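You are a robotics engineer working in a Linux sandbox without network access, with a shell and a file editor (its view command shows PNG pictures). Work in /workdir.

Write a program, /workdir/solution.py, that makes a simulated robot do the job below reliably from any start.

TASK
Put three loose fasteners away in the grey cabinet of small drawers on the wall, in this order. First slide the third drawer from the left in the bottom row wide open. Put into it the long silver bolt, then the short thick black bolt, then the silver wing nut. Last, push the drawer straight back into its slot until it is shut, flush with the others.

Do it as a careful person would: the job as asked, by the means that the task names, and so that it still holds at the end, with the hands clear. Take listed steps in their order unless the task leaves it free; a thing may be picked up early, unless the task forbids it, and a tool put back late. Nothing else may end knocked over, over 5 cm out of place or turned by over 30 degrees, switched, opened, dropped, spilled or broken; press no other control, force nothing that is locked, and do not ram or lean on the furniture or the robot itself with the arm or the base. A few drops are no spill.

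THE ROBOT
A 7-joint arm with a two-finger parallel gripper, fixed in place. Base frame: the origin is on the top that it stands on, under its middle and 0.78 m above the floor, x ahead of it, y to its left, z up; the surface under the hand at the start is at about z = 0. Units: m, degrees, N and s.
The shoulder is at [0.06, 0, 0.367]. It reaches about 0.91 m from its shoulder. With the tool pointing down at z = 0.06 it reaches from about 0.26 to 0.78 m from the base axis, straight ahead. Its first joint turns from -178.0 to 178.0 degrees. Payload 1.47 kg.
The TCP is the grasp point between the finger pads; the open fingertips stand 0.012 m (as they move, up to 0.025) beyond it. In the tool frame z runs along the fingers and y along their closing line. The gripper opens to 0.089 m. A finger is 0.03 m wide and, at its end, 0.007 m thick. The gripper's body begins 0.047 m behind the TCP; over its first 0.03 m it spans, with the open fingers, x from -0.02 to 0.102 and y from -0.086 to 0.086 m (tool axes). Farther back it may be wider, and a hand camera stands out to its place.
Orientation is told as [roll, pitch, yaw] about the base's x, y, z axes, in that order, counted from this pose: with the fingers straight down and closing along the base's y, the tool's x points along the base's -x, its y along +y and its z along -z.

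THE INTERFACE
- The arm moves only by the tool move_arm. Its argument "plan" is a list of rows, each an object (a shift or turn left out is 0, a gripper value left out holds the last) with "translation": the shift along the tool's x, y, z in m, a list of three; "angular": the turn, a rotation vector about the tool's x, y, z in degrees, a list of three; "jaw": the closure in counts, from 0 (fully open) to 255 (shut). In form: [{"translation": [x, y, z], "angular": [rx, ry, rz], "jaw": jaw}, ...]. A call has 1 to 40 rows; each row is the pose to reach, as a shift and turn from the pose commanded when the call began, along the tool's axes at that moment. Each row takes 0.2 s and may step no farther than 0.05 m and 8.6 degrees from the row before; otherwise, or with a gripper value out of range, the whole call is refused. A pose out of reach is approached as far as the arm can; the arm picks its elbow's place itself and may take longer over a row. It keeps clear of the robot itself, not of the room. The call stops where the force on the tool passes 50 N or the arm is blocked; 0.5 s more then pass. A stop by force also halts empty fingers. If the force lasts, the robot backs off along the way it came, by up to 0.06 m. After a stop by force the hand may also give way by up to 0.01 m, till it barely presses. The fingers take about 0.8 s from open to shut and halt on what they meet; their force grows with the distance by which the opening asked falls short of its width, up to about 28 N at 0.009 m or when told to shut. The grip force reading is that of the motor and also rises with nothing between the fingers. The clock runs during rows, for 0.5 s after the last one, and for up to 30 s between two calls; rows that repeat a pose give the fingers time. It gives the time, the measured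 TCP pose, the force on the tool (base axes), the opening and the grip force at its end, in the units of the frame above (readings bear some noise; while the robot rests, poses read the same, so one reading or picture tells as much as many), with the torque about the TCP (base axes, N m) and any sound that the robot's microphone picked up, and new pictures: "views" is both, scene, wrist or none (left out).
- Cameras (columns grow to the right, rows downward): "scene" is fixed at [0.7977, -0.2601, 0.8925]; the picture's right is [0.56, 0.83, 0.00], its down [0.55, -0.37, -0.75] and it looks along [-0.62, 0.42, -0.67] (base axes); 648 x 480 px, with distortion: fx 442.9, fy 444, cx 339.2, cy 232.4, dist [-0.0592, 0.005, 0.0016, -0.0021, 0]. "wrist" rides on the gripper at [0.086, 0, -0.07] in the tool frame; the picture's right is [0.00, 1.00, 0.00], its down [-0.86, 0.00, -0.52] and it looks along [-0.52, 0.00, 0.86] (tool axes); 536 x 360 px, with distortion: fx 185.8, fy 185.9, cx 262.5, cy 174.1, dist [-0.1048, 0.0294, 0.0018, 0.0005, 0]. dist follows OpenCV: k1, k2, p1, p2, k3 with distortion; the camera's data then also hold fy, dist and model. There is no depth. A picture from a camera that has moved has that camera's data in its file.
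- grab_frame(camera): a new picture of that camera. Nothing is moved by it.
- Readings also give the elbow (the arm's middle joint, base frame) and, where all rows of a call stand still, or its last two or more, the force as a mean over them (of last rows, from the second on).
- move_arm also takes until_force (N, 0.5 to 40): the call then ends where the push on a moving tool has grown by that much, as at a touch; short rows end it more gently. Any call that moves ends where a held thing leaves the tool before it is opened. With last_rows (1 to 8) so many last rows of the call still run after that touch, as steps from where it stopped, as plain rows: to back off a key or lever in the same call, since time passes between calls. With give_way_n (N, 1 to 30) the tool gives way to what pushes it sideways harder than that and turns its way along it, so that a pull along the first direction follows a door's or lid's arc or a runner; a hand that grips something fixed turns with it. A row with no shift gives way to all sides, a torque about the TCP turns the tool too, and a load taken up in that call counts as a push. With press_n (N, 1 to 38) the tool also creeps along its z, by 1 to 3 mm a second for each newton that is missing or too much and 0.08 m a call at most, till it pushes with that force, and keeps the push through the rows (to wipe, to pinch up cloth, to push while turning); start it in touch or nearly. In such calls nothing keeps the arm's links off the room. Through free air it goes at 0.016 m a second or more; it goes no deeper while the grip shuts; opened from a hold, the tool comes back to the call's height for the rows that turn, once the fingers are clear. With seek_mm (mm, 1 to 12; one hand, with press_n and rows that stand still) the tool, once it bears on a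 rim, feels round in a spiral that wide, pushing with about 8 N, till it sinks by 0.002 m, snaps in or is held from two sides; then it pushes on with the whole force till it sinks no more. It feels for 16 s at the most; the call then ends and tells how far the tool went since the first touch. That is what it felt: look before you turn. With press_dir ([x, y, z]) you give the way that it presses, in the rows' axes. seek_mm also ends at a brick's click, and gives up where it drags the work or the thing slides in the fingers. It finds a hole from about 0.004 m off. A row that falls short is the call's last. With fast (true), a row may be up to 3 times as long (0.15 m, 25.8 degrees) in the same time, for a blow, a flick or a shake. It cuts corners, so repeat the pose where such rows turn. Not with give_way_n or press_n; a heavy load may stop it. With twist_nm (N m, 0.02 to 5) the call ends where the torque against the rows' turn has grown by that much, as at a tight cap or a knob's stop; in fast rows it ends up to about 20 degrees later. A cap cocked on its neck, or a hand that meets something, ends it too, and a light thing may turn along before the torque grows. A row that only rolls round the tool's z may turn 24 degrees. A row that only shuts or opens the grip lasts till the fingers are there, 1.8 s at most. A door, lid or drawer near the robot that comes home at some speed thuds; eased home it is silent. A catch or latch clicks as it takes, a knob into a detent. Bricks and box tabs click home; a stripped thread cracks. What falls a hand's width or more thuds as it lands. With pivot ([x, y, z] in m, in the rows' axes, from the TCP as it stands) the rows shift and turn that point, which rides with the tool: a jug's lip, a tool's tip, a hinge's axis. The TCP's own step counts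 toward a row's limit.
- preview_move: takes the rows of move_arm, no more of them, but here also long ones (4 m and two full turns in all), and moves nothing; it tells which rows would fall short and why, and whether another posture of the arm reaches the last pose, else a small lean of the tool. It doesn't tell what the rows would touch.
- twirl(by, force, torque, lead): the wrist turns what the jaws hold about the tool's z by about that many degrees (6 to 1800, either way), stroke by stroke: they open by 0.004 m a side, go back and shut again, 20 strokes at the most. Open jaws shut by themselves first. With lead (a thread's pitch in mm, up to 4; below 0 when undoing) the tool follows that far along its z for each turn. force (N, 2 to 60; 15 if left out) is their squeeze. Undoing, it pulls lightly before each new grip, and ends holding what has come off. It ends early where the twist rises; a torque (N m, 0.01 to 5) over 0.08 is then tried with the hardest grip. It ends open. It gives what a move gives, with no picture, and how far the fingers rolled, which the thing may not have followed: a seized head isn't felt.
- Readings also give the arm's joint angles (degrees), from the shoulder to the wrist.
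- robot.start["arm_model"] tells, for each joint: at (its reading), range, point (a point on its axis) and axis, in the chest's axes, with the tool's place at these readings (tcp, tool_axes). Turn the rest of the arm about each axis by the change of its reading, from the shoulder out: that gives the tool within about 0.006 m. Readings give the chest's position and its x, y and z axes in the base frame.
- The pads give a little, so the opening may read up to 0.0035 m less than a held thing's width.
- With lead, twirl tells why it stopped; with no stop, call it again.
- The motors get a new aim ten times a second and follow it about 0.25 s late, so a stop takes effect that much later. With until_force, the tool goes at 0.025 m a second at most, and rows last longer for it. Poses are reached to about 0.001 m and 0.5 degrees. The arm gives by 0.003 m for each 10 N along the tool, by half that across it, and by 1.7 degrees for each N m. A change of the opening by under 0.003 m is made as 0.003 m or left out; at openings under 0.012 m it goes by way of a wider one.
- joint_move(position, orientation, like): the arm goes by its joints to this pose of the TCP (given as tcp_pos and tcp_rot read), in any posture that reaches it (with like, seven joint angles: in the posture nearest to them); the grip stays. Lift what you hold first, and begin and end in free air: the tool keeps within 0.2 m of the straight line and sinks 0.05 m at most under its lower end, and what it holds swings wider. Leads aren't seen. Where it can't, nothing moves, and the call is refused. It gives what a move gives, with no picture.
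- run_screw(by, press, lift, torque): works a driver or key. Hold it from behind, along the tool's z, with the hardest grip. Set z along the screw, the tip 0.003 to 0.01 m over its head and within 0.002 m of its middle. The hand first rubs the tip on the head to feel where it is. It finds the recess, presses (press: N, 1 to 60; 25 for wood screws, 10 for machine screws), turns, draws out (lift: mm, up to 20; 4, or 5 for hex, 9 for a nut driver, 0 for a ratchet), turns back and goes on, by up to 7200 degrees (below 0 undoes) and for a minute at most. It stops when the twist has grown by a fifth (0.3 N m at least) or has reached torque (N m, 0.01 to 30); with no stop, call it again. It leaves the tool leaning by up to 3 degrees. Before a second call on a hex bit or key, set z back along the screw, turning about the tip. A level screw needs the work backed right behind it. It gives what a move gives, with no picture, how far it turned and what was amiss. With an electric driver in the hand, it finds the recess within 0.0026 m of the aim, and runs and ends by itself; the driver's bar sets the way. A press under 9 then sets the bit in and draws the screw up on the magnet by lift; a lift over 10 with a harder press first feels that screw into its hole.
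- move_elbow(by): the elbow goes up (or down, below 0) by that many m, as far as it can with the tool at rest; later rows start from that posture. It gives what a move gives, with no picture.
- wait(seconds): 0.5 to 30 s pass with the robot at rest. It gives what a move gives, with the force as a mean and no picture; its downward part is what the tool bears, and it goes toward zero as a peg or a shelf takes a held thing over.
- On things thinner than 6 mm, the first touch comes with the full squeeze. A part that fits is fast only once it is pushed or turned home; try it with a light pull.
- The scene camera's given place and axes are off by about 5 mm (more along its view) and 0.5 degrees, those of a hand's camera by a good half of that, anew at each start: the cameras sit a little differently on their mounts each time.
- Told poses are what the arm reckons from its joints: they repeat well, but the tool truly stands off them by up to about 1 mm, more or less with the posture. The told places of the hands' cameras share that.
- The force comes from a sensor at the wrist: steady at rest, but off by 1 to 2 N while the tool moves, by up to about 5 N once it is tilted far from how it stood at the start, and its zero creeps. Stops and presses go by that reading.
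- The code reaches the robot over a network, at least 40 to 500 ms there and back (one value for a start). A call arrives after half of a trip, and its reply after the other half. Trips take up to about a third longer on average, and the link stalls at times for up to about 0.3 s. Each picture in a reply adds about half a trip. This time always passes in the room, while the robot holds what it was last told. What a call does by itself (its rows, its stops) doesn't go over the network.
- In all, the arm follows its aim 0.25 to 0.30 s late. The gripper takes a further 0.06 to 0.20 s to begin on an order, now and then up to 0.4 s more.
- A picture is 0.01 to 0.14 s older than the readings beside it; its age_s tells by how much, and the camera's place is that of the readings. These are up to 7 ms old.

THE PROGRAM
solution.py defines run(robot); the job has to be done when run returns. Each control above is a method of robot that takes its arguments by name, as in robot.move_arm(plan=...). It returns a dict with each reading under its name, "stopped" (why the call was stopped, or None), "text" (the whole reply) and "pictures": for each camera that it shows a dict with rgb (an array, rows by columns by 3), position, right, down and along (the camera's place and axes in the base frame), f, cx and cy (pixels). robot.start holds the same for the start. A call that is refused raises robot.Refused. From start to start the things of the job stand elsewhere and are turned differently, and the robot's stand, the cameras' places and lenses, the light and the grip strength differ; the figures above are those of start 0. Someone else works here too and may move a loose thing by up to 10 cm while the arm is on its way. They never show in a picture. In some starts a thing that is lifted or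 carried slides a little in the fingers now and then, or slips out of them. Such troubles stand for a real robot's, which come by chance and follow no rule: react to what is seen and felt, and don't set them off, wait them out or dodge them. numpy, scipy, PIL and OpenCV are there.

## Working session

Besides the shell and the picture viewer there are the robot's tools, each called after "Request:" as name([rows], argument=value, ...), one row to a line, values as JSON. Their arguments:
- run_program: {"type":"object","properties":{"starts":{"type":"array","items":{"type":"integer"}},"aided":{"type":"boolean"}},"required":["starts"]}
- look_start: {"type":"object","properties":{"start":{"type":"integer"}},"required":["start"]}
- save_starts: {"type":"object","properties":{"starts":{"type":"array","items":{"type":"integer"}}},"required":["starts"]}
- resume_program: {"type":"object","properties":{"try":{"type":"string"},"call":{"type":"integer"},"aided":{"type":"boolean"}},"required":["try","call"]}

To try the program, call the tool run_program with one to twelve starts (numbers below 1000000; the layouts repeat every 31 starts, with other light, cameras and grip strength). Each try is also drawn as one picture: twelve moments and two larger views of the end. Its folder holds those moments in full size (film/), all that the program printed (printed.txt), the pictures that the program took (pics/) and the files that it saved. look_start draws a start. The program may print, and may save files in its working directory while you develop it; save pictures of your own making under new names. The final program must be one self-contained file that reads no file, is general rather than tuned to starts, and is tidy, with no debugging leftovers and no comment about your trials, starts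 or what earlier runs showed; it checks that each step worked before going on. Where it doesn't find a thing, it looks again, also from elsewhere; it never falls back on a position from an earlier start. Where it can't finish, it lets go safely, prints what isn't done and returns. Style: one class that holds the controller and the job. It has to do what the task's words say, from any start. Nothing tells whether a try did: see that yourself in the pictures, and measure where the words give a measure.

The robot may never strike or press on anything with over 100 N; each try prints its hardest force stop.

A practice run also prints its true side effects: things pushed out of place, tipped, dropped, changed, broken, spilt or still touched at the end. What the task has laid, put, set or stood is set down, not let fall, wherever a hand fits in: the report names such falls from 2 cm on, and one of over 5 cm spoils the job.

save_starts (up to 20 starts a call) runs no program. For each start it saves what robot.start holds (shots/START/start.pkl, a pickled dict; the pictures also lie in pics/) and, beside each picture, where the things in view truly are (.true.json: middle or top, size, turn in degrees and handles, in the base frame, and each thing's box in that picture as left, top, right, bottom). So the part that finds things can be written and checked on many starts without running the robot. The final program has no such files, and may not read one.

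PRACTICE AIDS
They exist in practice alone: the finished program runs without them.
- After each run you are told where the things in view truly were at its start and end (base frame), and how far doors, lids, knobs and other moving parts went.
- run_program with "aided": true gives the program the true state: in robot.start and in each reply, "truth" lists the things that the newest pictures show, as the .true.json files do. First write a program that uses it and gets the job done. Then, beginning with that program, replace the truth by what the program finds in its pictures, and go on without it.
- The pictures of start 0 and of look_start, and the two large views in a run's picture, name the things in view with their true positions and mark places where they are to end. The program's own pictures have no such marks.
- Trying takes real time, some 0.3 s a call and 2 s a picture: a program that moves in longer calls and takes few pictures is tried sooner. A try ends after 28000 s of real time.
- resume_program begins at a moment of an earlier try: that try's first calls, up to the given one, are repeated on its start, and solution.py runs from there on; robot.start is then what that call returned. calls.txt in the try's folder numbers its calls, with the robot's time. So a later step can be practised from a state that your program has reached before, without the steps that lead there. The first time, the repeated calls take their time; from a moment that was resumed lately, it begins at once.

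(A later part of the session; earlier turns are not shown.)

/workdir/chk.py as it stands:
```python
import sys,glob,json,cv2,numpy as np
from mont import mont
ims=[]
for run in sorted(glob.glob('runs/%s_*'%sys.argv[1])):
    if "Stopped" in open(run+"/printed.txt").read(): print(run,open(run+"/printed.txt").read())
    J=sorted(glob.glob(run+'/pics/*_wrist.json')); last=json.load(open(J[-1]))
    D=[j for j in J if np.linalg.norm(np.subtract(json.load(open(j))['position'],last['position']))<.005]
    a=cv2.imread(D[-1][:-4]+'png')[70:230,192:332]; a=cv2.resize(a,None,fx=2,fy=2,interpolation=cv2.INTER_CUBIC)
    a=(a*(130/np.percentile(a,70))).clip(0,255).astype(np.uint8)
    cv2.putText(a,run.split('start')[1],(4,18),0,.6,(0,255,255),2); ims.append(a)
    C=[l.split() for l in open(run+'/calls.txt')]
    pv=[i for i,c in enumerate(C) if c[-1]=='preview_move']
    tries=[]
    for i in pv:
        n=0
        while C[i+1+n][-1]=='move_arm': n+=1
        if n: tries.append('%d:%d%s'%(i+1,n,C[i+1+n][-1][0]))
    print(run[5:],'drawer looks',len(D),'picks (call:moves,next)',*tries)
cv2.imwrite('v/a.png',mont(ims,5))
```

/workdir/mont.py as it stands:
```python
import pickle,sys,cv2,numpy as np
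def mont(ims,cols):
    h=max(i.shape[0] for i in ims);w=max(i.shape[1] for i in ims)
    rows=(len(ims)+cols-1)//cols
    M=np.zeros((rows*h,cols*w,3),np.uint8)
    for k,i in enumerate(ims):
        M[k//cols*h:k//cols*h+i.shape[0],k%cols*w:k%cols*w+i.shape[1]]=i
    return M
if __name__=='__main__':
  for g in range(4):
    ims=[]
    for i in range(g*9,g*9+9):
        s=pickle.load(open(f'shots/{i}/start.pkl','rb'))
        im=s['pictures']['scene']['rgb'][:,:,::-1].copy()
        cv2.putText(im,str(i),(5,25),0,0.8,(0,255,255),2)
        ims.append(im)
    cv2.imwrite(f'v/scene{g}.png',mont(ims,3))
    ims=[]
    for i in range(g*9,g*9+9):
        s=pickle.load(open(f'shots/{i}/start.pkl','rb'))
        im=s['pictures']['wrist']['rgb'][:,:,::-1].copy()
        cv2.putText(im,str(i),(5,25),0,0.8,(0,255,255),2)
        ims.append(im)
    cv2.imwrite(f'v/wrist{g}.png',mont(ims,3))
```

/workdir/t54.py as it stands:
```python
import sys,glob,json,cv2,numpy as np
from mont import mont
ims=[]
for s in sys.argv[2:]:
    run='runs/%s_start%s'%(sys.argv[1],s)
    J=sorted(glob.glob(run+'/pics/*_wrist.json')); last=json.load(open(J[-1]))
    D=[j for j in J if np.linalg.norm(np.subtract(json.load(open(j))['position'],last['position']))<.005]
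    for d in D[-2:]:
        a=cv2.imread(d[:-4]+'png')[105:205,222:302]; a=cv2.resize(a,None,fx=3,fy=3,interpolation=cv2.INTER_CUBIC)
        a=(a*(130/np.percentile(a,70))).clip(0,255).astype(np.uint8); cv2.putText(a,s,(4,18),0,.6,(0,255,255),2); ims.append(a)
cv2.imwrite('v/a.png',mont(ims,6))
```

View /workdir/v/a.png

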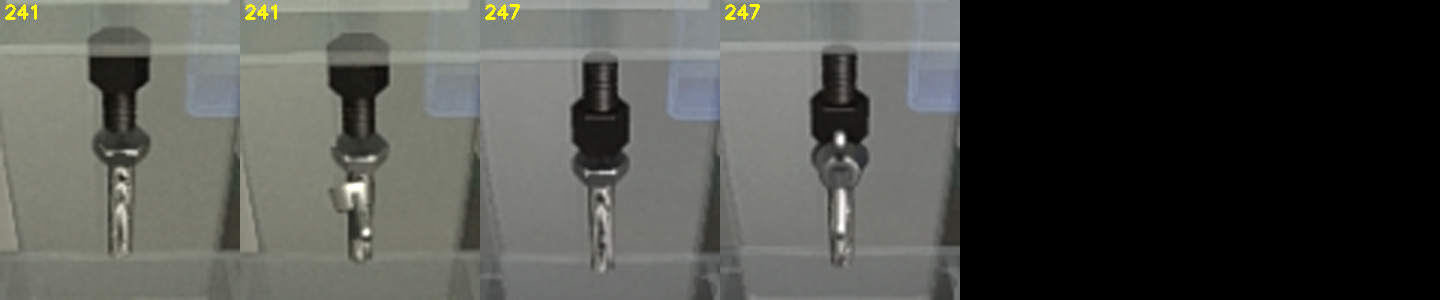

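View /workdir/v/b.png

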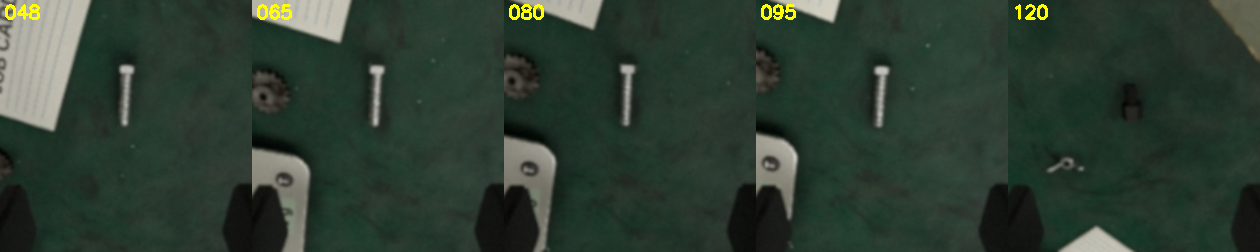

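Request:
run_program(starts=[217,218,219,221,222,224,225,226,227,228])

```text
start 217: the program ran to its end; ended at 221 s after 97 calls; force stops 0; side effects: none; picture: runs/039_start217/film.png
truly, at the start (base frame, m): bottom third small parts cabinet drawer middle [0.318, 0.551, 0.249], slid to 0.0 (shut 0.0, open 0.125); bolt middle [0.405, 0.072, 0.009], turned -149.0 degrees; bottom third small parts cabinet drawer inside top [0.318, 0.552, 0.232], turned 0.0 degrees; black bolt middle [0.231, 0.014, 0.008], turned 52.0 degrees; wing nut middle [0.394, -0.115, 0.01], turned -32.0 degrees; top right small parts cabinet drawer middle [0.415, 0.551, 0.468], slid to 0.0 (shut 0.0, open 0.125); top third small parts cabinet drawer middle [0.318, 0.551, 0.468], slid to 0.0 (shut 0.0, open 0.125)
truly, at the end (base frame, m): bottom third small parts cabinet drawer middle [0.318, 0.551, 0.249], slid to 0.0 (shut 0.0, open 0.125); bottom third small parts cabinet drawer inside top [0.318, 0.552, 0.232], turned 0.0 degrees; black bolt middle [0.319, 0.51, 0.24], turned 98.0 degrees; wing nut middle [0.315, 0.545, 0.241], turned -91.0 degrees; second third small parts cabinet drawer middle [0.318, 0.551, 0.395], slid to 0.0 (shut 0.0, open 0.125); third third small parts cabinet drawer middle [0.318, 0.551, 0.322], slid to 0.0 (shut 0.0, open 0.125); bath lid middle [0.46, 0.442, 0.196], turned 0.0 degrees; second second small parts cabinet drawer middle [0.221, 0.551, 0.395], slid to 0.0 (shut 0.0, open 0.125); second right small parts cabinet drawer middle [0.415, 0.551, 0.395], slid to 0.0 (shut 0.0, open 0.125); third second small parts cabinet drawer middle [0.221, 0.551, 0.322], slid to 0.0 (shut 0.0, open 0.125); third right small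 parts cabinet drawer middle [0.415, 0.551, 0.322], slid to 0.0 (shut 0.0, open 0.125); top third small parts cabinet drawer middle [0.318, 0.551, 0.468], slid to 0.0 (shut 0.0, open 0.125); top second small parts cabinet drawer middle [0.221, 0.551, 0.468], slid to 0.0 (shut 0.0, open 0.125); top right small parts cabinet drawer middle [0.415, 0.551, 0.468], slid to 0.0 (shut 0.0, open 0.125); bottom second small parts cabinet drawer middle [0.221, 0.551, 0.249], slid to 0.0 (shut 0.0, open 0.125); bottom right small parts cabinet drawer middle [0.415, 0.551, 0.249], slid to 0.0 (shut 0.0, open 0.125)
truly, parts that move: bottom third small parts cabinet drawer slides from 0 (shut) to 125 (open) mm: 0 at the start, 0 to 124.8 on the way, 0 at the end; top right small parts cabinet drawer slides from 0 (shut) to 125 (open) mm: 0 at the start, 0 to 0 on the way, 0 at the end; top third small parts cabinet drawer slides from 0 (shut) to 125 (open) mm: 0 at the start, 0 to 0 on the way, 0 at the end; top second small parts cabinet drawer slides from 0 (shut) to 125 (open) mm: 0 at the start, 0 to 0 on the way, 0 at the end; top left small parts cabinet drawer slides from 0 (shut) to 125 (open) mm: 0 at the start, 0 to 0 on the way, 0 at the end; second second small parts cabinet drawer slides from 0 (shut) to 125 (open) mm: 0 at the start, 0 to 0 on the way, 0 at the end; second left small parts cabinet drawer slides from 0 (shut) to 125 (open) mm: 0 at the start, 0 to 0 on the way, 0 at the end; second third small parts cabinet drawer slides from 0 (shut) to 125 (open) mm: 0 at the start, 0 to 0 on the way, 0 at the end

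start 218: the program ran to its end; ended at 222 s after 100 calls; force stops 0; side effects: none; picture: runs/039_start218/film.png
truly, at the start (base frame, m): bottom third small parts cabinet drawer middle [0.756, 0.094, 0.249], slid to 0.0 (shut 0.0, open 0.125); bolt middle [0.294, -0.351, 0.009], turned -171.0 degrees; bottom third small parts cabinet drawer inside top [0.757, 0.095, 0.232], turned -45.0 degrees; black bolt middle [0.467, -0.317, 0.008], turned 55.0 degrees; wing nut middle [0.514, -0.402, 0.01], turned -52.0 degrees
truly, at the end (base frame, m): bottom third small parts cabinet drawer middle [0.756, 0.094, 0.249], slid to 0.0 (shut 0.0, open 0.125); bottom third small parts cabinet drawer inside top [0.757, 0.095, 0.232], turned -45.0 degrees; black bolt middle [0.728, 0.066, 0.24], turned 47.0 degrees; wing nut middle [0.756, 0.087, 0.241], turned -144.0 degrees; second third small parts cabinet drawer middle [0.756, 0.094, 0.395], slid to 0.0 (shut 0.0, open 0.125); third third small parts cabinet drawer middle [0.756, 0.094, 0.322], slid to 0.0 (shut 0.0, open 0.125); bath lid middle [0.779, -0.083, 0.196], turned -45.0 degrees; second right small parts cabinet drawer middle [0.825, 0.025, 0.395], slid to 0.0 (shut 0.0, open 0.125); second second small parts cabinet drawer middle [0.688, 0.162, 0.395], slid to 0.0 (shut 0.0, open 0.125); third right small parts cabinet drawer middle [0.825, 0.025, 0.322], slid to 0.0 (shut 0.0, open 0.125); third second small parts cabinet drawer middle [0.688, 0.162, 0.322], slid to 0.0 (shut 0.0, open 0.125); top third small parts cabinet drawer middle [0.756, 0.094, 0.468], slid to 0.0 (shut 0.0, open 0.125); top right small parts cabinet drawer middle [0.825, 0.025, 0.468], slid to 0.0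 (shut 0.0, open 0.125); top second small parts cabinet drawer middle [0.688, 0.162, 0.468], slid to 0.0 (shut 0.0, open 0.125); bottom right small parts cabinet drawer middle [0.825, 0.025, 0.249], slid to 0.0 (shut 0.0, open 0.125); bottom second small parts cabinet drawer middle [0.688, 0.162, 0.249], slid to 0.0 (shut 0.0, open 0.125)
truly, parts that move: bottom third small parts cabinet drawer slides from 0 (shut) to 125 (open) mm: 0 at the start, 0 to 124.8 on the way, 0 at the end; top second small parts cabinet drawer slides from 0 (shut) to 125 (open) mm: 0 at the start, 0 to 0 on the way, 0 at the end; top third small parts cabinet drawer slides from 0 (shut) to 125 (open) mm: 0 at the start, 0 to 0 on the way, 0 at the end; top left small parts cabinet drawer slides from 0 (shut) to 125 (open) mm: 0 at the start, 0 to 0 on the way, 0 at the end; second second small parts cabinet drawer slides from 0 (shut) to 125 (open) mm: 0 at the start, 0 to 0 on the way, 0 at the end; second third small parts cabinet drawer slides from 0 (shut) to 125 (open) mm: 0 at the start, 0 to 0 on the way, 0 at the end; second left small parts cabinet drawer slides from 0 (shut) to 125 (open) mm: 0 at the start, 0 to 0 on the way, 0 at the end; top right small parts cabinet drawer slides from 0 (shut) to 125 (open) mm: 0 at the start, 0 to 0 on the way, 0 at the end

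start 219: the program ran to its end; ended at 248 s after 100 calls; force stops 0; side effects: none; picture: runs/039_start219/film.png
truly, at the start (base frame, m): bottom third small parts cabinet drawer middle [0.418, 0.551, 0.249], slid to 0.0 (shut 0.0, open 0.125); bolt middle [0.455, 0.001, 0.009], turned 23.0 degrees; bottom third small parts cabinet drawer inside top [0.418, 0.552, 0.232], turned 0.0 degrees; black bolt middle [0.331, 0.01, 0.008], turned 81.0 degrees; wing nut middle [0.579, 0.055, 0.01], turned -11.0 degrees
truly, at the end (base frame, m): bottom third small parts cabinet drawer middle [0.418, 0.551, 0.249], slid to 0.0 (shut 0.0, open 0.125); bolt middle [0.419, 0.572, 0.24], turned 86.0 degrees; bottom third small parts cabinet drawer inside top [0.418, 0.552, 0.232], turned 0.0 degrees; black bolt middle [0.417, 0.517, 0.24], turned 93.0 degrees; wing nut middle [0.441, 0.527, 0.238], turned -130.0 degrees; second third small parts cabinet drawer middle [0.418, 0.551, 0.395], slid to 0.0 (shut 0.0, open 0.125); third third small parts cabinet drawer middle [0.418, 0.551, 0.322], slid to 0.0 (shut 0.0, open 0.125); bath lid middle [0.56, 0.442, 0.196], turned 0.0 degrees; second second small parts cabinet drawer middle [0.321, 0.551, 0.395], slid to 0.0 (shut 0.0, open 0.125); third second small parts cabinet drawer middle [0.321, 0.551, 0.322], slid to 0.0 (shut 0.0, open 0.125); second right small parts cabinet drawer middle [0.515, 0.551, 0.395], slid to 0.0 (shut 0.0, open 0.125); third right small parts cabinet drawer middle [0.515, 0.551, 0.322], slid to 0.0 (shut 0.0, open 0.125); top third small parts cabinet drawer middle [0.418, 0.551, 0.468], slid to 0.0 (shut 0.0, open 0.125); top second small parts cabinet drawer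 middle [0.321, 0.551, 0.468], slid to 0.0 (shut 0.0, open 0.125); bottom second small parts cabinet drawer middle [0.321, 0.551, 0.249], slid to 0.0 (shut 0.0, open 0.125); top right small parts cabinet drawer middle [0.515, 0.551, 0.468], slid to 0.0 (shut 0.0, open 0.125)
truly, parts that move: bottom third small parts cabinet drawer slides from 0 (shut) to 125 (open) mm: 0 at the start, 0 to 124.8 on the way, 0 at the end; top second small parts cabinet drawer slides from 0 (shut) to 125 (open) mm: 0 at the start, 0 to 0 on the way, 0 at the end; top third small parts cabinet drawer slides from 0 (shut) to 125 (open) mm: 0 at the start, 0 to 0 on the way, 0 at the end; top left small parts cabinet drawer slides from 0 (shut) to 125 (open) mm: 0 at the start, 0 to 0 on the way, 0 at the end; second second small parts cabinet drawer slides from 0 (shut) to 125 (open) mm: 0 at the start, 0 to 0 on the way, 0 at the end; second third small parts cabinet drawer slides from 0 (shut) to 125 (open) mm: 0 at the start, 0 to 0 on the way, 0 at the end; second left small parts cabinet drawer slides from 0 (shut) to 125 (open) mm: 0 at the start, 0 to 0 on the way, 0 at the end; top right small parts cabinet drawer slides from 0 (shut) to 125 (open) mm: 0 at the start, 0 to 0 on the way, 0 at the end

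start 221: the program ran to its end; ended at 252 s after 97 calls; force stops 0; side effects: none; picture: runs/039_start221/film.png
truly, at the start (base frame, m): bottom third small parts cabinet drawer middle [0.756, 0.094, 0.249], slid to 0.0 (shut 0.0, open 0.125); bolt middle [0.32, -0.375, 0.009], turned -20.0 degrees; black bolt middle [0.512, -0.528, 0.008], turned -7.0 degrees; wing nut middle [0.537, -0.384, 0.01], turned -39.0 degrees; drill lever middle [0.34, 0.135, 0.263], turned to -0.0 degrees (shut 0.0, open 72.0); top left small parts cabinet drawer middle [0.619, 0.231, 0.468], slid to 0.0 (shut 0.0, open 0.125); drill switch middle [0.31, 0.169, 0.192], turned to 0.0 degrees (shut 0.0, open 24.0); second left small parts cabinet drawer middle [0.619, 0.231, 0.395], slid to 0.0 (shut 0.0, open 0.125); top second small parts cabinet drawer middle [0.688, 0.162, 0.468], slid to 0.0 (shut 0.0, open 0.125); second second small parts cabinet drawer middle [0.688, 0.162, 0.395], slid to 0.0 (shut 0.0, open 0.125); third left small parts cabinet drawer middle [0.619, 0.231, 0.322], slid to 0.0 (shut 0.0, open 0.125)
truly, at the end (base frame, m): bottom third small parts cabinet drawer middle [0.756, 0.094, 0.249], slid to 0.0 (shut 0.0, open 0.125); bolt middle [0.769, 0.106, 0.24], turned 42.0 degrees; bottom third small parts cabinet drawer inside top [0.757, 0.095, 0.232], turned -45.0 degrees; black bolt middle [0.729, 0.065, 0.24], turned 47.0 degrees; wing nut middle [0.76, 0.062, 0.237], turned -162.0 degrees; second third small parts cabinet drawer middle [0.756, 0.094, 0.395], slid to 0.0 (shut 0.0, open 0.125); third third small parts cabinet drawer middle [0.756, 0.094, 0.322], slid to 0.0 (shut 0.0, open 0.125); bath lid middle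 [0.779, -0.083, 0.196], turned -45.0 degrees; second right small parts cabinet drawer middle [0.825, 0.025, 0.395], slid to 0.0 (shut 0.0, open 0.125); third right small parts cabinet drawer middle [0.825, 0.025, 0.322], slid to 0.0 (shut 0.0, open 0.125); second second small parts cabinet drawer middle [0.688, 0.162, 0.395], slid to 0.0 (shut 0.0, open 0.125); third second small parts cabinet drawer middle [0.688, 0.162, 0.322], slid to 0.0 (shut 0.0, open 0.125); top third small parts cabinet drawer middle [0.756, 0.094, 0.468], slid to 0.0 (shut 0.0, open 0.125); top right small parts cabinet drawer middle [0.825, 0.025, 0.468], slid to 0.0 (shut 0.0, open 0.125); bottom right small parts cabinet drawer middle [0.825, 0.025, 0.249], slid to 0.0 (shut 0.0, open 0.125); top second small parts cabinet drawer middle [0.688, 0.162, 0.468], slid to 0.0 (shut 0.0, open 0.125)
truly, parts that move: bottom third small parts cabinet drawer slides from 0 (shut) to 125 (open) mm: 0 at the start, 0 to 124.6 on the way, 0 at the end; drill lever turns from 0 (shut) to 72 (open) degrees: -0 at the start, -0 to -0 on the way, -0 at the end; top left small parts cabinet drawer slides from 0 (shut) to 125 (open) mm: 0 at the start, 0 to 0 on the way, 0 at the end; drill switch turns from 0 (shut) to 24 (open) degrees: 0 at the start, 0 to 0 on the way, 0 at the end; second left small parts cabinet drawer slides from 0 (shut) to 125 (open) mm: 0 at the start, 0 to 0 on the way, 0 at the end; top second small parts cabinet drawer slides from 0 (shut) to 125 (open) mm: 0 at the start, 0 to 0 on the way, 0 at the end; second second small parts cabinet drawer slides from 0 (shut) to 125 (open) mm: 0 at the start, 0 to 0 on the way, 0 at the end; third left small parts cabinet drawer slides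 from 0 (shut) to 125 (open) mm: 0 at the start, 0 to 0 on the way, 0 at the end

start 222: the program ran to its end; ended at 258 s after 125 calls; force stops 0; side effects: none; picture: runs/039_start222/film.png
truly, at the start (base frame, m): bottom third small parts cabinet drawer middle [0.518, 0.601, 0.249], slid to 0.0 (shut 0.0, open 0.125); bolt middle [0.324, 0.104, 0.009], turned -116.0 degrees; bottom third small parts cabinet drawer inside top [0.518, 0.602, 0.232], turned 0.0 degrees; black bolt middle [0.634, 0.043, 0.008], turned 31.0 degrees; wing nut middle [0.694, -0.015, 0.01], turned 49.0 degrees; top left small parts cabinet drawer middle [0.324, 0.601, 0.468], slid to 0.0 (shut 0.0, open 0.125); second left small parts cabinet drawer middle [0.324, 0.601, 0.395], slid to 0.0 (shut 0.0, open 0.125); top second small parts cabinet drawer middle [0.421, 0.601, 0.468], slid to 0.0 (shut 0.0, open 0.125); second second small parts cabinet drawer middle [0.421, 0.601, 0.395], slid to 0.0 (shut 0.0, open 0.125); third left small parts cabinet drawer middle [0.324, 0.601, 0.322], slid to 0.0 (shut 0.0, open 0.125); drill lever middle [0.195, 0.336, 0.263], turned to -0.0 degrees (shut 0.0, open 72.0); third second small parts cabinet drawer middle [0.421, 0.601, 0.322], slid to 0.0 (shut 0.0, open 0.125); top third small parts cabinet drawer middle [0.518, 0.601, 0.468], slid to 0.0 (shut 0.0, open 0.125); bottom left small parts cabinet drawer middle [0.324, 0.601, 0.249], slid to 0.0 (shut 0.0, open 0.125); second third small parts cabinet drawer middle [0.518, 0.601, 0.395], slid to 0.0 (shut 0.0, open 0.125); bottom second small parts cabinet drawer middle [0.421, 0.601, 0.249], slid to 0.0 (shut 0.0, open 0.125)
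truly, at the end (base frame, m): bottom third small parts cabinet drawer middle [0.518, 0.601, 0.249], slid to 0.0 (shut 0.0, open 0.125); bottom third small parts cabinet drawer inside top [0.518, 0.602, 0.232], turned 0.0 degrees; black bolt middle [0.519, 0.558, 0.24], turned 91.0 degrees; wing nut middle [0.516, 0.592, 0.241], turned 103.0 degrees; second third small parts cabinet drawer middle [0.518, 0.601, 0.395], slid to 0.0 (shut 0.0, open 0.125); third third small parts cabinet drawer middle [0.518, 0.601, 0.322], slid to 0.0 (shut 0.0, open 0.125); bath lid middle [0.66, 0.492, 0.196], turned 0.0 degrees; second right small parts cabinet drawer middle [0.615, 0.601, 0.395], slid to 0.0 (shut 0.0, open 0.125); second second small parts cabinet drawer middle [0.421, 0.601, 0.395], slid to 0.0 (shut 0.0, open 0.125); third right small parts cabinet drawer middle [0.615, 0.601, 0.322], slid to 0.0 (shut 0.0, open 0.125); third second small parts cabinet drawer middle [0.421, 0.601, 0.322], slid to 0.0 (shut 0.0, open 0.125); top third small parts cabinet drawer middle [0.518, 0.601, 0.468], slid to 0.0 (shut 0.0, open 0.125); top right small parts cabinet drawer middle [0.615, 0.601, 0.468], slid to 0.0 (shut 0.0, open 0.125); top second small parts cabinet drawer middle [0.421, 0.601, 0.468], slid to 0.0 (shut 0.0, open 0.125); bottom right small parts cabinet drawer middle [0.615, 0.601, 0.249], slid to 0.0 (shut 0.0, open 0.125); bottom second small parts cabinet drawer middle [0.421, 0.601, 0.249], slid to 0.0 (shut 0.0, open 0.125)
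truly, parts that move: bottom third small parts cabinet drawer slides from 0 (shut) to 125 (open) mm: 0 at the start, 0 to 124.8 on the way, 0 at the end; top left small parts cabinet drawer slides from 0 (shut) to 125 (open) mm: 0 at the start, 0 to 0 on the way, 0 at the end; second left small parts cabinet drawer slides from 0 (shut) to 125 (open) mm: 0 at the start, 0 to 0 on the way, 0 at the end; top second small parts cabinet drawer slides from 0 (shut) to 125 (open) mm: 0 at the start, 0 to 0 on the way, 0 at the end; second second small parts cabinet drawer slides from 0 (shut) to 125 (open) mm: 0 at the start, 0 to 0 on the way, 0 at the end; third left small parts cabinet drawer slides from 0 (shut) to 125 (open) mm: 0 at the start, 0 to 0 on the way, 0 at the end; drill lever turns from 0 (shut) to 72 (open) degrees: -0 at the start, -0 to -0 on the way, -0 at the end; third second small parts cabinet drawer slides from 0 (shut) to 125 (open) mm: 0 at the start, 0 to 0 on the way, 0 at the end

start 224: the program ran to its end; ended at 290 s after 122 calls; force stops 0; side effects: none; picture: runs/039_start224/film.png
truly, at the start (base frame, m): bottom third small parts cabinet drawer middle [0.685, 0.094, 0.249], slid to 0.0 (shut 0.0, open 0.125); bolt middle [0.23, -0.221, 0.009], turned -130.0 degrees; bottom third small parts cabinet drawer inside top [0.687, 0.095, 0.232], turned -45.0 degrees; black bolt middle [0.23, -0.335, 0.008], turned -137.0 degrees; wing nut middle [0.465, -0.493, 0.01], turned 91.0 degrees; drill lever middle [0.269, 0.135, 0.263], turned to -0.0 degrees (shut 0.0, open 72.0); top left small parts cabinet drawer middle [0.548, 0.231, 0.468], slid to 0.0 (shut 0.0, open 0.125); second left small parts cabinet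 drawer middle [0.548, 0.231, 0.395], slid to 0.0 (shut 0.0, open 0.125); top second small parts cabinet drawer middle [0.617, 0.162, 0.468], slid to 0.0 (shut 0.0, open 0.125); third left small parts cabinet drawer middle [0.548, 0.231, 0.322], slid to 0.0 (shut 0.0, open 0.125); second second small parts cabinet drawer middle [0.617, 0.162, 0.395], slid to 0.0 (shut 0.0, open 0.125); drill switch middle [0.24, 0.169, 0.192], turned to 0.0 degrees (shut 0.0, open 24.0); drill quill middle [0.262, 0.191, 0.168], slid to -0.0 (shut 0.0, open 0.036); third second small parts cabinet drawer middle [0.617, 0.162, 0.322], slid to 0.0 (shut 0.0, open 0.125); top third small parts cabinet drawer middle [0.685, 0.094, 0.468], slid to 0.0 (shut 0.0, open 0.125); bottom left small parts cabinet drawer middle [0.548, 0.231, 0.249], slid to 0.0 (shut 0.0, open 0.125)
truly, at the end (base frame, m): bottom third small parts cabinet drawer middle [0.685, 0.094, 0.249], slid to 0.0 (shut 0.0, open 0.125); bottom third small parts cabinet drawer inside top [0.687, 0.095, 0.232], turned -45.0 degrees; black bolt middle [0.655, 0.063, 0.24], turned -136.0 degrees; second third small parts cabinet drawer middle [0.685, 0.094, 0.395], slid to 0.0 (shut 0.0, open 0.125); third third small parts cabinet drawer middle [0.685, 0.094, 0.322], slid to 0.0 (shut 0.0, open 0.125); bath lid middle [0.709, -0.083, 0.196], turned -45.0 degrees; second second small parts cabinet drawer middle [0.617, 0.162, 0.395], slid to 0.0 (shut 0.0, open 0.125); second right small parts cabinet drawer middle [0.754, 0.025, 0.395], slid to 0.0 (shut 0.0, open 0.125); third second small parts cabinet drawer middle [0.617, 0.162, 0.322], slid to 0.0 (shut 0.0, open 0.125); third right small parts cabinet drawer middle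 [0.754, 0.025, 0.322], slid to 0.0 (shut 0.0, open 0.125); top third small parts cabinet drawer middle [0.685, 0.094, 0.468], slid to 0.0 (shut 0.0, open 0.125); top second small parts cabinet drawer middle [0.617, 0.162, 0.468], slid to 0.0 (shut 0.0, open 0.125); top right small parts cabinet drawer middle [0.754, 0.025, 0.468], slid to 0.0 (shut 0.0, open 0.125); bottom second small parts cabinet drawer middle [0.617, 0.162, 0.249], slid to 0.0 (shut 0.0, open 0.125); bottom right small parts cabinet drawer middle [0.754, 0.025, 0.249], slid to 0.0 (shut 0.0, open 0.125); second left small parts cabinet drawer middle [0.548, 0.231, 0.395], slid to 0.0 (shut 0.0, open 0.125)
truly, parts that move: bottom third small parts cabinet drawer slides from 0 (shut) to 125 (open) mm: 0 at the start, 0 to 124.8 on the way, 0 at the end; drill lever turns from 0 (shut) to 72 (open) degrees: -0 at the start, -0 to -0 on the way, -0 at the end; top left small parts cabinet drawer slides from 0 (shut) to 125 (open) mm: 0 at the start, 0 to 0 on the way, 0 at the end; second left small parts cabinet drawer slides from 0 (shut) to 125 (open) mm: 0 at the start, 0 to 0 on the way, 0 at the end; top second small parts cabinet drawer slides from 0 (shut) to 125 (open) mm: 0 at the start, 0 to 0 on the way, 0 at the end; third left small parts cabinet drawer slides from 0 (shut) to 125 (open) mm: 0 at the start, 0 to 0 on the way, 0 at the end; second second small parts cabinet drawer slides from 0 (shut) to 125 (open) mm: 0 at the start, 0 to 0 on the way, 0 at the end; drill switch turns from 0 (shut) to 24 (open) degrees: 0 at the start, 0 to 0 on the way, 0 at the end

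start 225: the program ran to its end; ended at 238 s after 110 calls; force stops 0; side effects: none; picture: runs/039_start225/film.png
truly, at the start (base frame, m): bottom third small parts cabinet drawer middle [0.468, 0.601, 0.249], slid to 0.0 (shut 0.0, open 0.125); bolt middle [0.318, 0.132, 0.009], turned 158.0 degrees; black bolt middle [0.485, 0.01, 0.008], turned 58.0 degrees; wing nut middle [0.696, -0.062, 0.01], turned 168.0 degrees; top left small parts cabinet drawer middle [0.274, 0.601, 0.468], slid to 0.0 (shut 0.0, open 0.125); second left small parts cabinet drawer middle [0.274, 0.601, 0.395], slid to 0.0 (shut 0.0, open 0.125); top second small parts cabinet drawer middle [0.371, 0.601, 0.468], slid to 0.0 (shut 0.0, open 0.125); drill lever middle [0.145, 0.336, 0.263], turned to -0.0 degrees (shut 0.0, open 72.0); third left small parts cabinet drawer middle [0.274, 0.601, 0.322], slid to 0.0 (shut 0.0, open 0.125); second second small parts cabinet drawer middle [0.371, 0.601, 0.395], slid to 0.0 (shut 0.0, open 0.125); third second small parts cabinet drawer middle [0.371, 0.601, 0.322], slid to 0.0 (shut 0.0, open 0.125); bottom left small parts cabinet drawer middle [0.274, 0.601, 0.249], slid to 0.0 (shut 0.0, open 0.125); top third small parts cabinet drawer middle [0.468, 0.601, 0.468], slid to 0.0 (shut 0.0, open 0.125); drill switch middle [0.1, 0.339, 0.192], turned to 0.0 degrees (shut 0.0, open 24.0); drill quill middle [0.1, 0.37, 0.168], slid to -0.0 (shut 0.0, open 0.036); second third small parts cabinet drawer middle [0.468, 0.601, 0.395], slid to 0.0 (shut 0.0, open 0.125)
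truly, at the end (base frame, m): bottom third small parts cabinet drawer middle [0.468, 0.601, 0.249], slid to 0.0 (shut 0.0, open 0.125); bottom third small parts cabinet drawer inside top [0.468, 0.602, 0.232], turned 0.0 degrees; black bolt middle [0.468, 0.569, 0.24], turned 91.0 degrees; wing nut middle [0.49, 0.581, 0.238], turned 44.0 degrees; second third small parts cabinet drawer middle [0.468, 0.601, 0.395], slid to 0.0 (shut 0.0, open 0.125); third third small parts cabinet drawer middle [0.468, 0.601, 0.322], slid to 0.0 (shut 0.0, open 0.125); bath lid middle [0.61, 0.492, 0.196], turned 0.0 degrees; second right small parts cabinet drawer middle [0.566, 0.601, 0.395], slid to 0.0 (shut 0.0, open 0.125); second second small parts cabinet drawer middle [0.371, 0.601, 0.395], slid to 0.0 (shut 0.0, open 0.125); third right small parts cabinet drawer middle [0.566, 0.601, 0.322], slid to 0.0 (shut 0.0, open 0.125); third second small parts cabinet drawer middle [0.371, 0.601, 0.322], slid to 0.0 (shut 0.0, open 0.125); top third small parts cabinet drawer middle [0.468, 0.601, 0.468], slid to 0.0 (shut 0.0, open 0.125); top right small parts cabinet drawer middle [0.566, 0.601, 0.468], slid to 0.0 (shut 0.0, open 0.125); top second small parts cabinet drawer middle [0.371, 0.601, 0.468], slid to 0.0 (shut 0.0, open 0.125); bottom right small parts cabinet drawer middle [0.566, 0.601, 0.249], slid to 0.0 (shut 0.0, open 0.125); bottom second small parts cabinet drawer middle [0.371, 0.601, 0.249], slid to 0.0 (shut 0.0, open 0.125)
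truly, parts that move: bottom third small parts cabinet drawer slides from 0 (shut) to 125 (open) mm: 0 at the start, 0 to 124.8 on the way, 0 at the end; top left small parts cabinet drawer slides from 0 (shut) to 125 (open) mm: 0 at the start, 0 to 0 on the way, 0 at the end; second left small parts cabinet drawer slides from 0 (shut) to 125 (open) mm: 0 at the start, 0 to 0 on the way, 0 at the end; top second small parts cabinet drawer slides from 0 (shut) to 125 (open) mm: 0 at the start, 0 to 0 on the way, 0 at the end; drill lever turns from 0 (shut) to 72 (open) degrees: -0 at the start, -0 to -0 on the way, -0 at the end; third left small parts cabinet drawer slides from 0 (shut) to 125 (open) mm: 0 at the start, 0 to 0 on the way, 0 at the end; second second small parts cabinet drawer slides from 0 (shut) to 125 (open) mm: 0 at the start, 0 to 0 on the way, 0 at the end; third second small parts cabinet drawer slides from 0 (shut) to 125 (open) mm: 0 at the start, 0 to 0 on the way, 0 at the end

start 226: the program ran to its end; ended at 268 s after 113 calls; force stops 0; side effects: none; picture: runs/039_start226/film.png
truly, at the start (base frame, m): bottom third small parts cabinet drawer middle [0.518, 0.551, 0.249], slid to 0.0 (shut 0.0, open 0.125); bolt middle [0.444, 0.048, 0.009], turned -133.0 degrees; black bolt middle [0.421, -0.058, 0.008], turned -52.0 degrees; wing nut middle [0.752, -0.099, 0.01], turned -58.0 degrees; drill lever middle [0.195, 0.286, 0.263], turned to -0.0 degrees (shut 0.0, open 72.0); drill switch middle [0.15, 0.289, 0.192], turned to 0.0 degrees (shut 0.0, open 24.0); drill quill middle [0.15, 0.32, 0.168], slid to -0.0 (shut 0.0, open 0.036); top left small parts cabinet drawer middle [0.324, 0.551,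 0.468], slid to 0.0 (shut 0.0, open 0.125); second left small parts cabinet drawer middle [0.324, 0.551, 0.395], slid to 0.0 (shut 0.0, open 0.125); top second small parts cabinet drawer middle [0.421, 0.551, 0.468], slid to 0.0 (shut 0.0, open 0.125)
truly, at the end (base frame, m): bottom third small parts cabinet drawer middle [0.518, 0.551, 0.249], slid to 0.0 (shut 0.0, open 0.125); bottom third small parts cabinet drawer inside top [0.518, 0.552, 0.232], turned 0.0 degrees; black bolt middle [0.518, 0.516, 0.24], turned -88.0 degrees; wing nut middle [0.495, 0.543, 0.237], turned -75.0 degrees; second third small parts cabinet drawer middle [0.518, 0.551, 0.395], slid to 0.0 (shut 0.0, open 0.125); third third small parts cabinet drawer middle [0.518, 0.551, 0.322], slid to 0.0 (shut 0.0, open 0.125); bath lid middle [0.66, 0.442, 0.196], turned 0.0 degrees; second second small parts cabinet drawer middle [0.421, 0.551, 0.395], slid to 0.0 (shut 0.0, open 0.125); third second small parts cabinet drawer middle [0.421, 0.551, 0.322], slid to 0.0 (shut 0.0, open 0.125); second right small parts cabinet drawer middle [0.615, 0.551, 0.395], slid to 0.0 (shut 0.0, open 0.125); third right small parts cabinet drawer middle [0.615, 0.551, 0.322], slid to 0.0 (shut 0.0, open 0.125); top third small parts cabinet drawer middle [0.518, 0.551, 0.468], slid to 0.0 (shut 0.0, open 0.125); top second small parts cabinet drawer middle [0.421, 0.551, 0.468], slid to 0.0 (shut 0.0, open 0.125); bottom second small parts cabinet drawer middle [0.421, 0.551, 0.249], slid to 0.0 (shut 0.0, open 0.125); top right small parts cabinet drawer middle [0.615, 0.551, 0.468], slid to 0.0 (shut 0.0, open 0.125); bottom right small parts cabinet drawer middle [0.615, 0.551, 0.249], slid to 0.0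 (shut 0.0, open 0.125)
truly, parts that move: bottom third small parts cabinet drawer slides from 0 (shut) to 125 (open) mm: 0 at the start, 0 to 124.8 on the way, 0 at the end; drill lever turns from 0 (shut) to 72 (open) degrees: -0 at the start, -0 to -0 on the way, -0 at the end; drill switch turns from 0 (shut) to 24 (open) degrees: 0 at the start, 0 to 0 on the way, 0 at the end; drill quill slides from 0 (shut) to 36 (open) mm: -0 at the start, -0 to -0 on the way, -0 at the end; top left small parts cabinet drawer slides from 0 (shut) to 125 (open) mm: 0 at the start, 0 to 0 on the way, 0 at the end; second left small parts cabinet drawer slides from 0 (shut) to 125 (open) mm: 0 at the start, 0 to 0 on the way, 0 at the end; top second small parts cabinet drawer slides from 0 (shut) to 125 (open) mm: 0 at the start, 0 to 0 on the way, 0 at the end; top third small parts cabinet drawer slides from 0 (shut) to 125 (open) mm: 0 at the start, 0 to 0 on the way, 0 at the end

start 227: the program ran to its end; ended at 237 s after 112 calls; force stops 0; side effects: none; picture: runs/039_start227/film.png
truly, at the start (base frame, m): bottom third small parts cabinet drawer middle [0.756, 0.094, 0.249], slid to 0.0 (shut 0.0, open 0.125); bolt middle [0.327, -0.195, 0.009], turned -175.0 degrees; bottom third small parts cabinet drawer inside top [0.757, 0.095, 0.232], turned -45.0 degrees; black bolt middle [0.262, -0.233, 0.008], turned -132.0 degrees; wing nut middle [0.303, -0.363, 0.01], turned -154.0 degrees
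truly, at the end (base frame, m): bottom third small parts cabinet drawer middle [0.756, 0.094, 0.249], slid to 0.0 (shut 0.0, open 0.125); bottom third small parts cabinet drawer inside top [0.757, 0.095, 0.232], turned -45.0 degrees; black bolt middle [0.727, 0.064, 0.24], turned -135.0 degrees; second third small parts cabinet drawer middle [0.756, 0.094, 0.395], slid to 0.0 (shut 0.0, open 0.125); third third small parts cabinet drawer middle [0.756, 0.094, 0.322], slid to 0.0 (shut 0.0, open 0.125); bath lid middle [0.779, -0.083, 0.196], turned -45.0 degrees; second right small parts cabinet drawer middle [0.825, 0.025, 0.395], slid to 0.0 (shut 0.0, open 0.125); second second small parts cabinet drawer middle [0.688, 0.162, 0.395], slid to 0.0 (shut 0.0, open 0.125); third right small parts cabinet drawer middle [0.825, 0.025, 0.322], slid to 0.0 (shut 0.0, open 0.125); third second small parts cabinet drawer middle [0.688, 0.162, 0.322], slid to 0.0 (shut 0.0, open 0.125); top third small parts cabinet drawer middle [0.756, 0.094, 0.468], slid to 0.0 (shut 0.0, open 0.125); top right small parts cabinet drawer middle [0.825, 0.025, 0.468], slid to 0.0 (shut 0.0, open 0.125); top second small parts cabinet drawer middle [0.688, 0.162, 0.468], slid to 0.0 (shut 0.0, open 0.125); bottom right small parts cabinet drawer middle [0.825, 0.025, 0.249], slid to 0.0 (shut 0.0, open 0.125); bottom second small parts cabinet drawer middle [0.688, 0.162, 0.249], slid to 0.0 (shut 0.0, open 0.125); second left small parts cabinet drawer middle [0.619, 0.231, 0.395], slid to 0.0 (shut 0.0, open 0.125)
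truly, parts that move: bottom third small parts cabinet drawer slides from 0 (shut) to 125 (open) mm: 0 at the start, 0 to 124.8 on the way, 0 at the end; top left small parts cabinet drawer slides from 0 (shut) to 125 (open) mm: 0 at the start, 0 to 0 on the way, 0 at the end; top second small parts cabinet drawer slides from 0 (shut) to 125 (open) mm: 0 at the start, 0 to 0 on the way, 0 at the end; top third small parts cabinet drawer slides from 0 (shut) to 125 (open) mm: 0 at the start, 0 to 0 on the way, 0 at the end; second left small parts cabinet drawer slides from 0 (shut) to 125 (open) mm: 0 at the start, 0 to 0 on the way, 0 at the end; second second small parts cabinet drawer slides from 0 (shut) to 125 (open) mm: 0 at the start, 0 to 0 on the way, 0 at the end; second third small parts cabinet drawer slides from 0 (shut) to 125 (open) mm: 0 at the start, 0 to 0 on the way, 0 at the end; third left small parts cabinet drawer slides from 0 (shut) to 125 (open) mm: 0 at the start, 0 to 0 on the way, 0 at the end

start 228: the program ran to its end; ended at 222 s after 97 calls; force stops 0; side effects: none; picture: runs/039_start228/film.png
truly, at the start (base frame, m): bottom third small parts cabinet drawer middle [0.419, 0.551, 0.249], slid to 0.0 (shut 0.0, open 0.125); bolt middle [0.342, 0.0, 0.009], turned -39.0 degrees; black bolt middle [0.495, 0.106, 0.008], turned 136.0 degrees; wing nut middle [0.426, -0.058, 0.01], turned -155.0 degrees; top left small parts cabinet drawer middle [0.225, 0.551, 0.468], slid to 0.0 (shut 0.0, open 0.125); second left small parts cabinet drawer middle [0.225, 0.551, 0.395], slid to 0.0 (shut 0.0, open 0.125); top second small parts cabinet drawer middle [0.321, 0.551, 0.468], slid to 0.0 (shut 0.0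, open 0.125); second second small parts cabinet drawer middle [0.321, 0.551, 0.395], slid to 0.0 (shut 0.0, open 0.125); third left small parts cabinet drawer middle [0.225, 0.551, 0.322], slid to 0.0 (shut 0.0, open 0.125); third second small parts cabinet drawer middle [0.321, 0.551, 0.322], slid to 0.0 (shut 0.0, open 0.125); drill lever middle [0.095, 0.286, 0.263], turned to -0.0 degrees (shut 0.0, open 72.0); top third small parts cabinet drawer middle [0.419, 0.551, 0.468], slid to 0.0 (shut 0.0, open 0.125); bottom left small parts cabinet drawer middle [0.225, 0.551, 0.249], slid to 0.0 (shut 0.0, open 0.125); second third small parts cabinet drawer middle [0.419, 0.551, 0.395], slid to 0.0 (shut 0.0, open 0.125); bottom second small parts cabinet drawer middle [0.321, 0.551, 0.249], slid to 0.0 (shut 0.0, open 0.125); third third small parts cabinet drawer middle [0.419, 0.551, 0.322], slid to 0.0 (shut 0.0, open 0.125)
truly, at the end (base frame, m): bottom third small parts cabinet drawer middle [0.419, 0.551, 0.249], slid to 0.0 (shut 0.0, open 0.125); bottom third small parts cabinet drawer inside top [0.419, 0.552, 0.232], turned 0.0 degrees; black bolt middle [0.43, 0.54, 0.24], turned 28.0 degrees; second third small parts cabinet drawer middle [0.419, 0.551, 0.395], slid to 0.0 (shut 0.0, open 0.125); third third small parts cabinet drawer middle [0.419, 0.551, 0.322], slid to 0.0 (shut 0.0, open 0.125); bath lid middle [0.56, 0.442, 0.196], turned 0.0 degrees; second second small parts cabinet drawer middle [0.321, 0.551, 0.395], slid to 0.0 (shut 0.0, open 0.125); second right small parts cabinet drawer middle [0.516, 0.551, 0.395], slid to 0.0 (shut 0.0, open 0.125); third second small parts cabinet drawer middle [0.321, 0.551, 0.322], slid to 0.0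 (shut 0.0, open 0.125); third right small parts cabinet drawer middle [0.516, 0.551, 0.322], slid to 0.0 (shut 0.0, open 0.125); top third small parts cabinet drawer middle [0.419, 0.551, 0.468], slid to 0.0 (shut 0.0, open 0.125); top second small parts cabinet drawer middle [0.321, 0.551, 0.468], slid to 0.0 (shut 0.0, open 0.125); top right small parts cabinet drawer middle [0.516, 0.551, 0.468], slid to 0.0 (shut 0.0, open 0.125); bottom second small parts cabinet drawer middle [0.321, 0.551, 0.249], slid to 0.0 (shut 0.0, open 0.125); bottom right small parts cabinet drawer middle [0.516, 0.551, 0.249], slid to 0.0 (shut 0.0, open 0.125); second left small parts cabinet drawer middle [0.225, 0.551, 0.395], slid to 0.0 (shut 0.0, open 0.125)
truly, parts that move: bottom third small parts cabinet drawer slides from 0 (shut) to 125 (open) mm: 0 at the start, 0 to 124.8 on the way, 0 at the end; top left small parts cabinet drawer slides from 0 (shut) to 125 (open) mm: 0 at the start, 0 to 0 on the way, 0 at the end; second left small parts cabinet drawer slides from 0 (shut) to 125 (open) mm: 0 at the start, 0 to 0 on the way, 0 at the end; top second small parts cabinet drawer slides from 0 (shut) to 125 (open) mm: 0 at the start, 0 to 0 on the way, 0 at the end; second second small parts cabinet drawer slides from 0 (shut) to 125 (open) mm: 0 at the start, 0 to 0 on the way, 0 at the end; third left small parts cabinet drawer slides from 0 (shut) to 125 (open) mm: 0 at the start, 0 to 0 on the way, 0 at the end; third second small parts cabinet drawer slides from 0 (shut) to 125 (open) mm: 0 at the start, 0 to 0 on the way, 0 at the end; drill lever turns from 0 (shut) to 72 (open) degrees: -0 at the start, -0 to -0 on the way, -0 at the end
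```

```bash
cd /workdir; python3 chk.py 039
```

```text
039_start217 drawer looks 4 picks (call:moves,next) 35:13g 56:13g 77:13g
039_start218 drawer looks 4 picks (call:moves,next) 38:13g 59:13g 80:13g
039_start219 drawer looks 4 picks (call:moves,next) 38:13g 59:13g 80:13g
039_start221 drawer looks 4 picks (call:moves,next) 35:13g 56:13g 77:13g
039_start222 drawer looks 4 picks (call:moves,next) 38:7j 50:13g 71:13g 92:8j 105:13g
039_start224 drawer looks 4 picks (call:moves,next) 35:8j 48:7j 60:13g 81:13g 102:13g
039_start225 drawer looks 4 picks (call:moves,next) 35:13g 56:13g 77:8j 90:13g
039_start226 drawer looks 4 picks (call:moves,next) 38:8j 51:13g 72:13g 93:13g
039_start227 drawer looks 4 picks (call:moves,next) 37:8j 50:13g 71:13g 92:13g
039_start228 drawer looks 4 picks (call:moves,next) 35:13g 56:13g 77:13g
```

View /workdir/v/a.png

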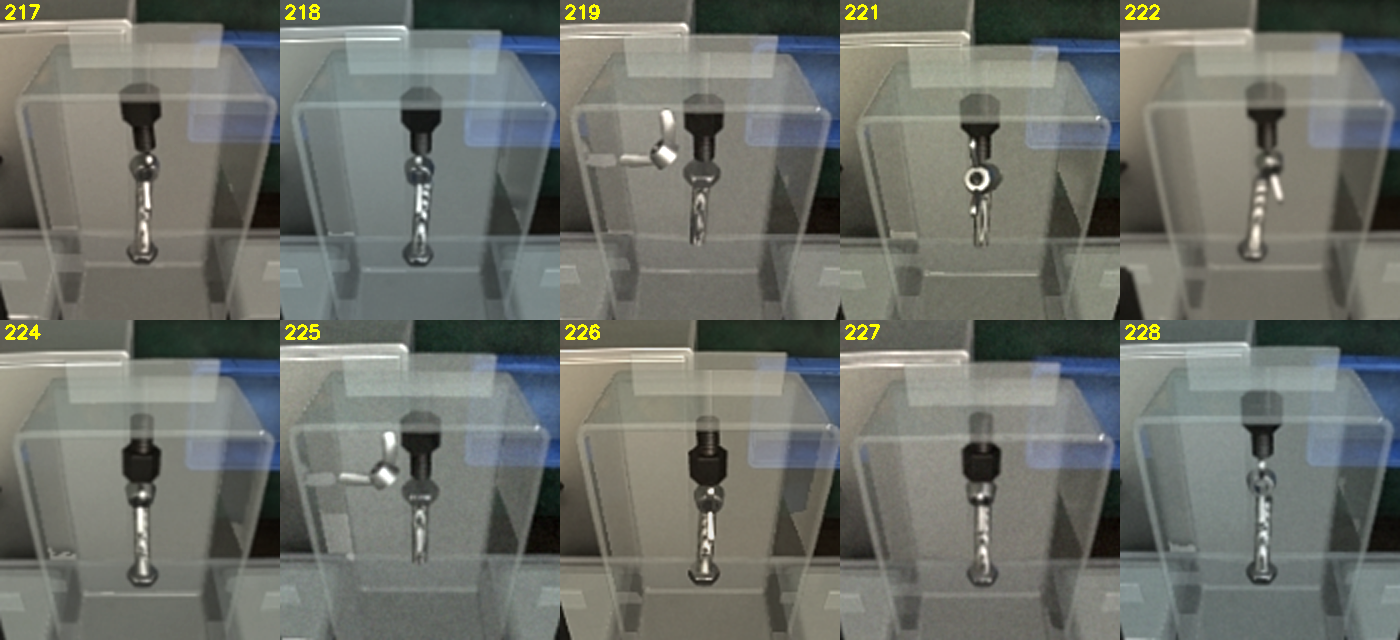

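```bash
cd /workdir && md5sum solution.py core.py core_v8.py && wc -l solution.py && grep -n "open(\|pickle\|np.load\|imread\|truth\|imwrite" solution.py; python3 t54.py 039 224 227 228
```

```text
89e7599450bd3a2c370dab57c4108289  solution.py
89e7599450bd3a2c370dab57c4108289  core.py
89e7599450bd3a2c370dab57c4108289  core_v8.py
844 solution.py
```

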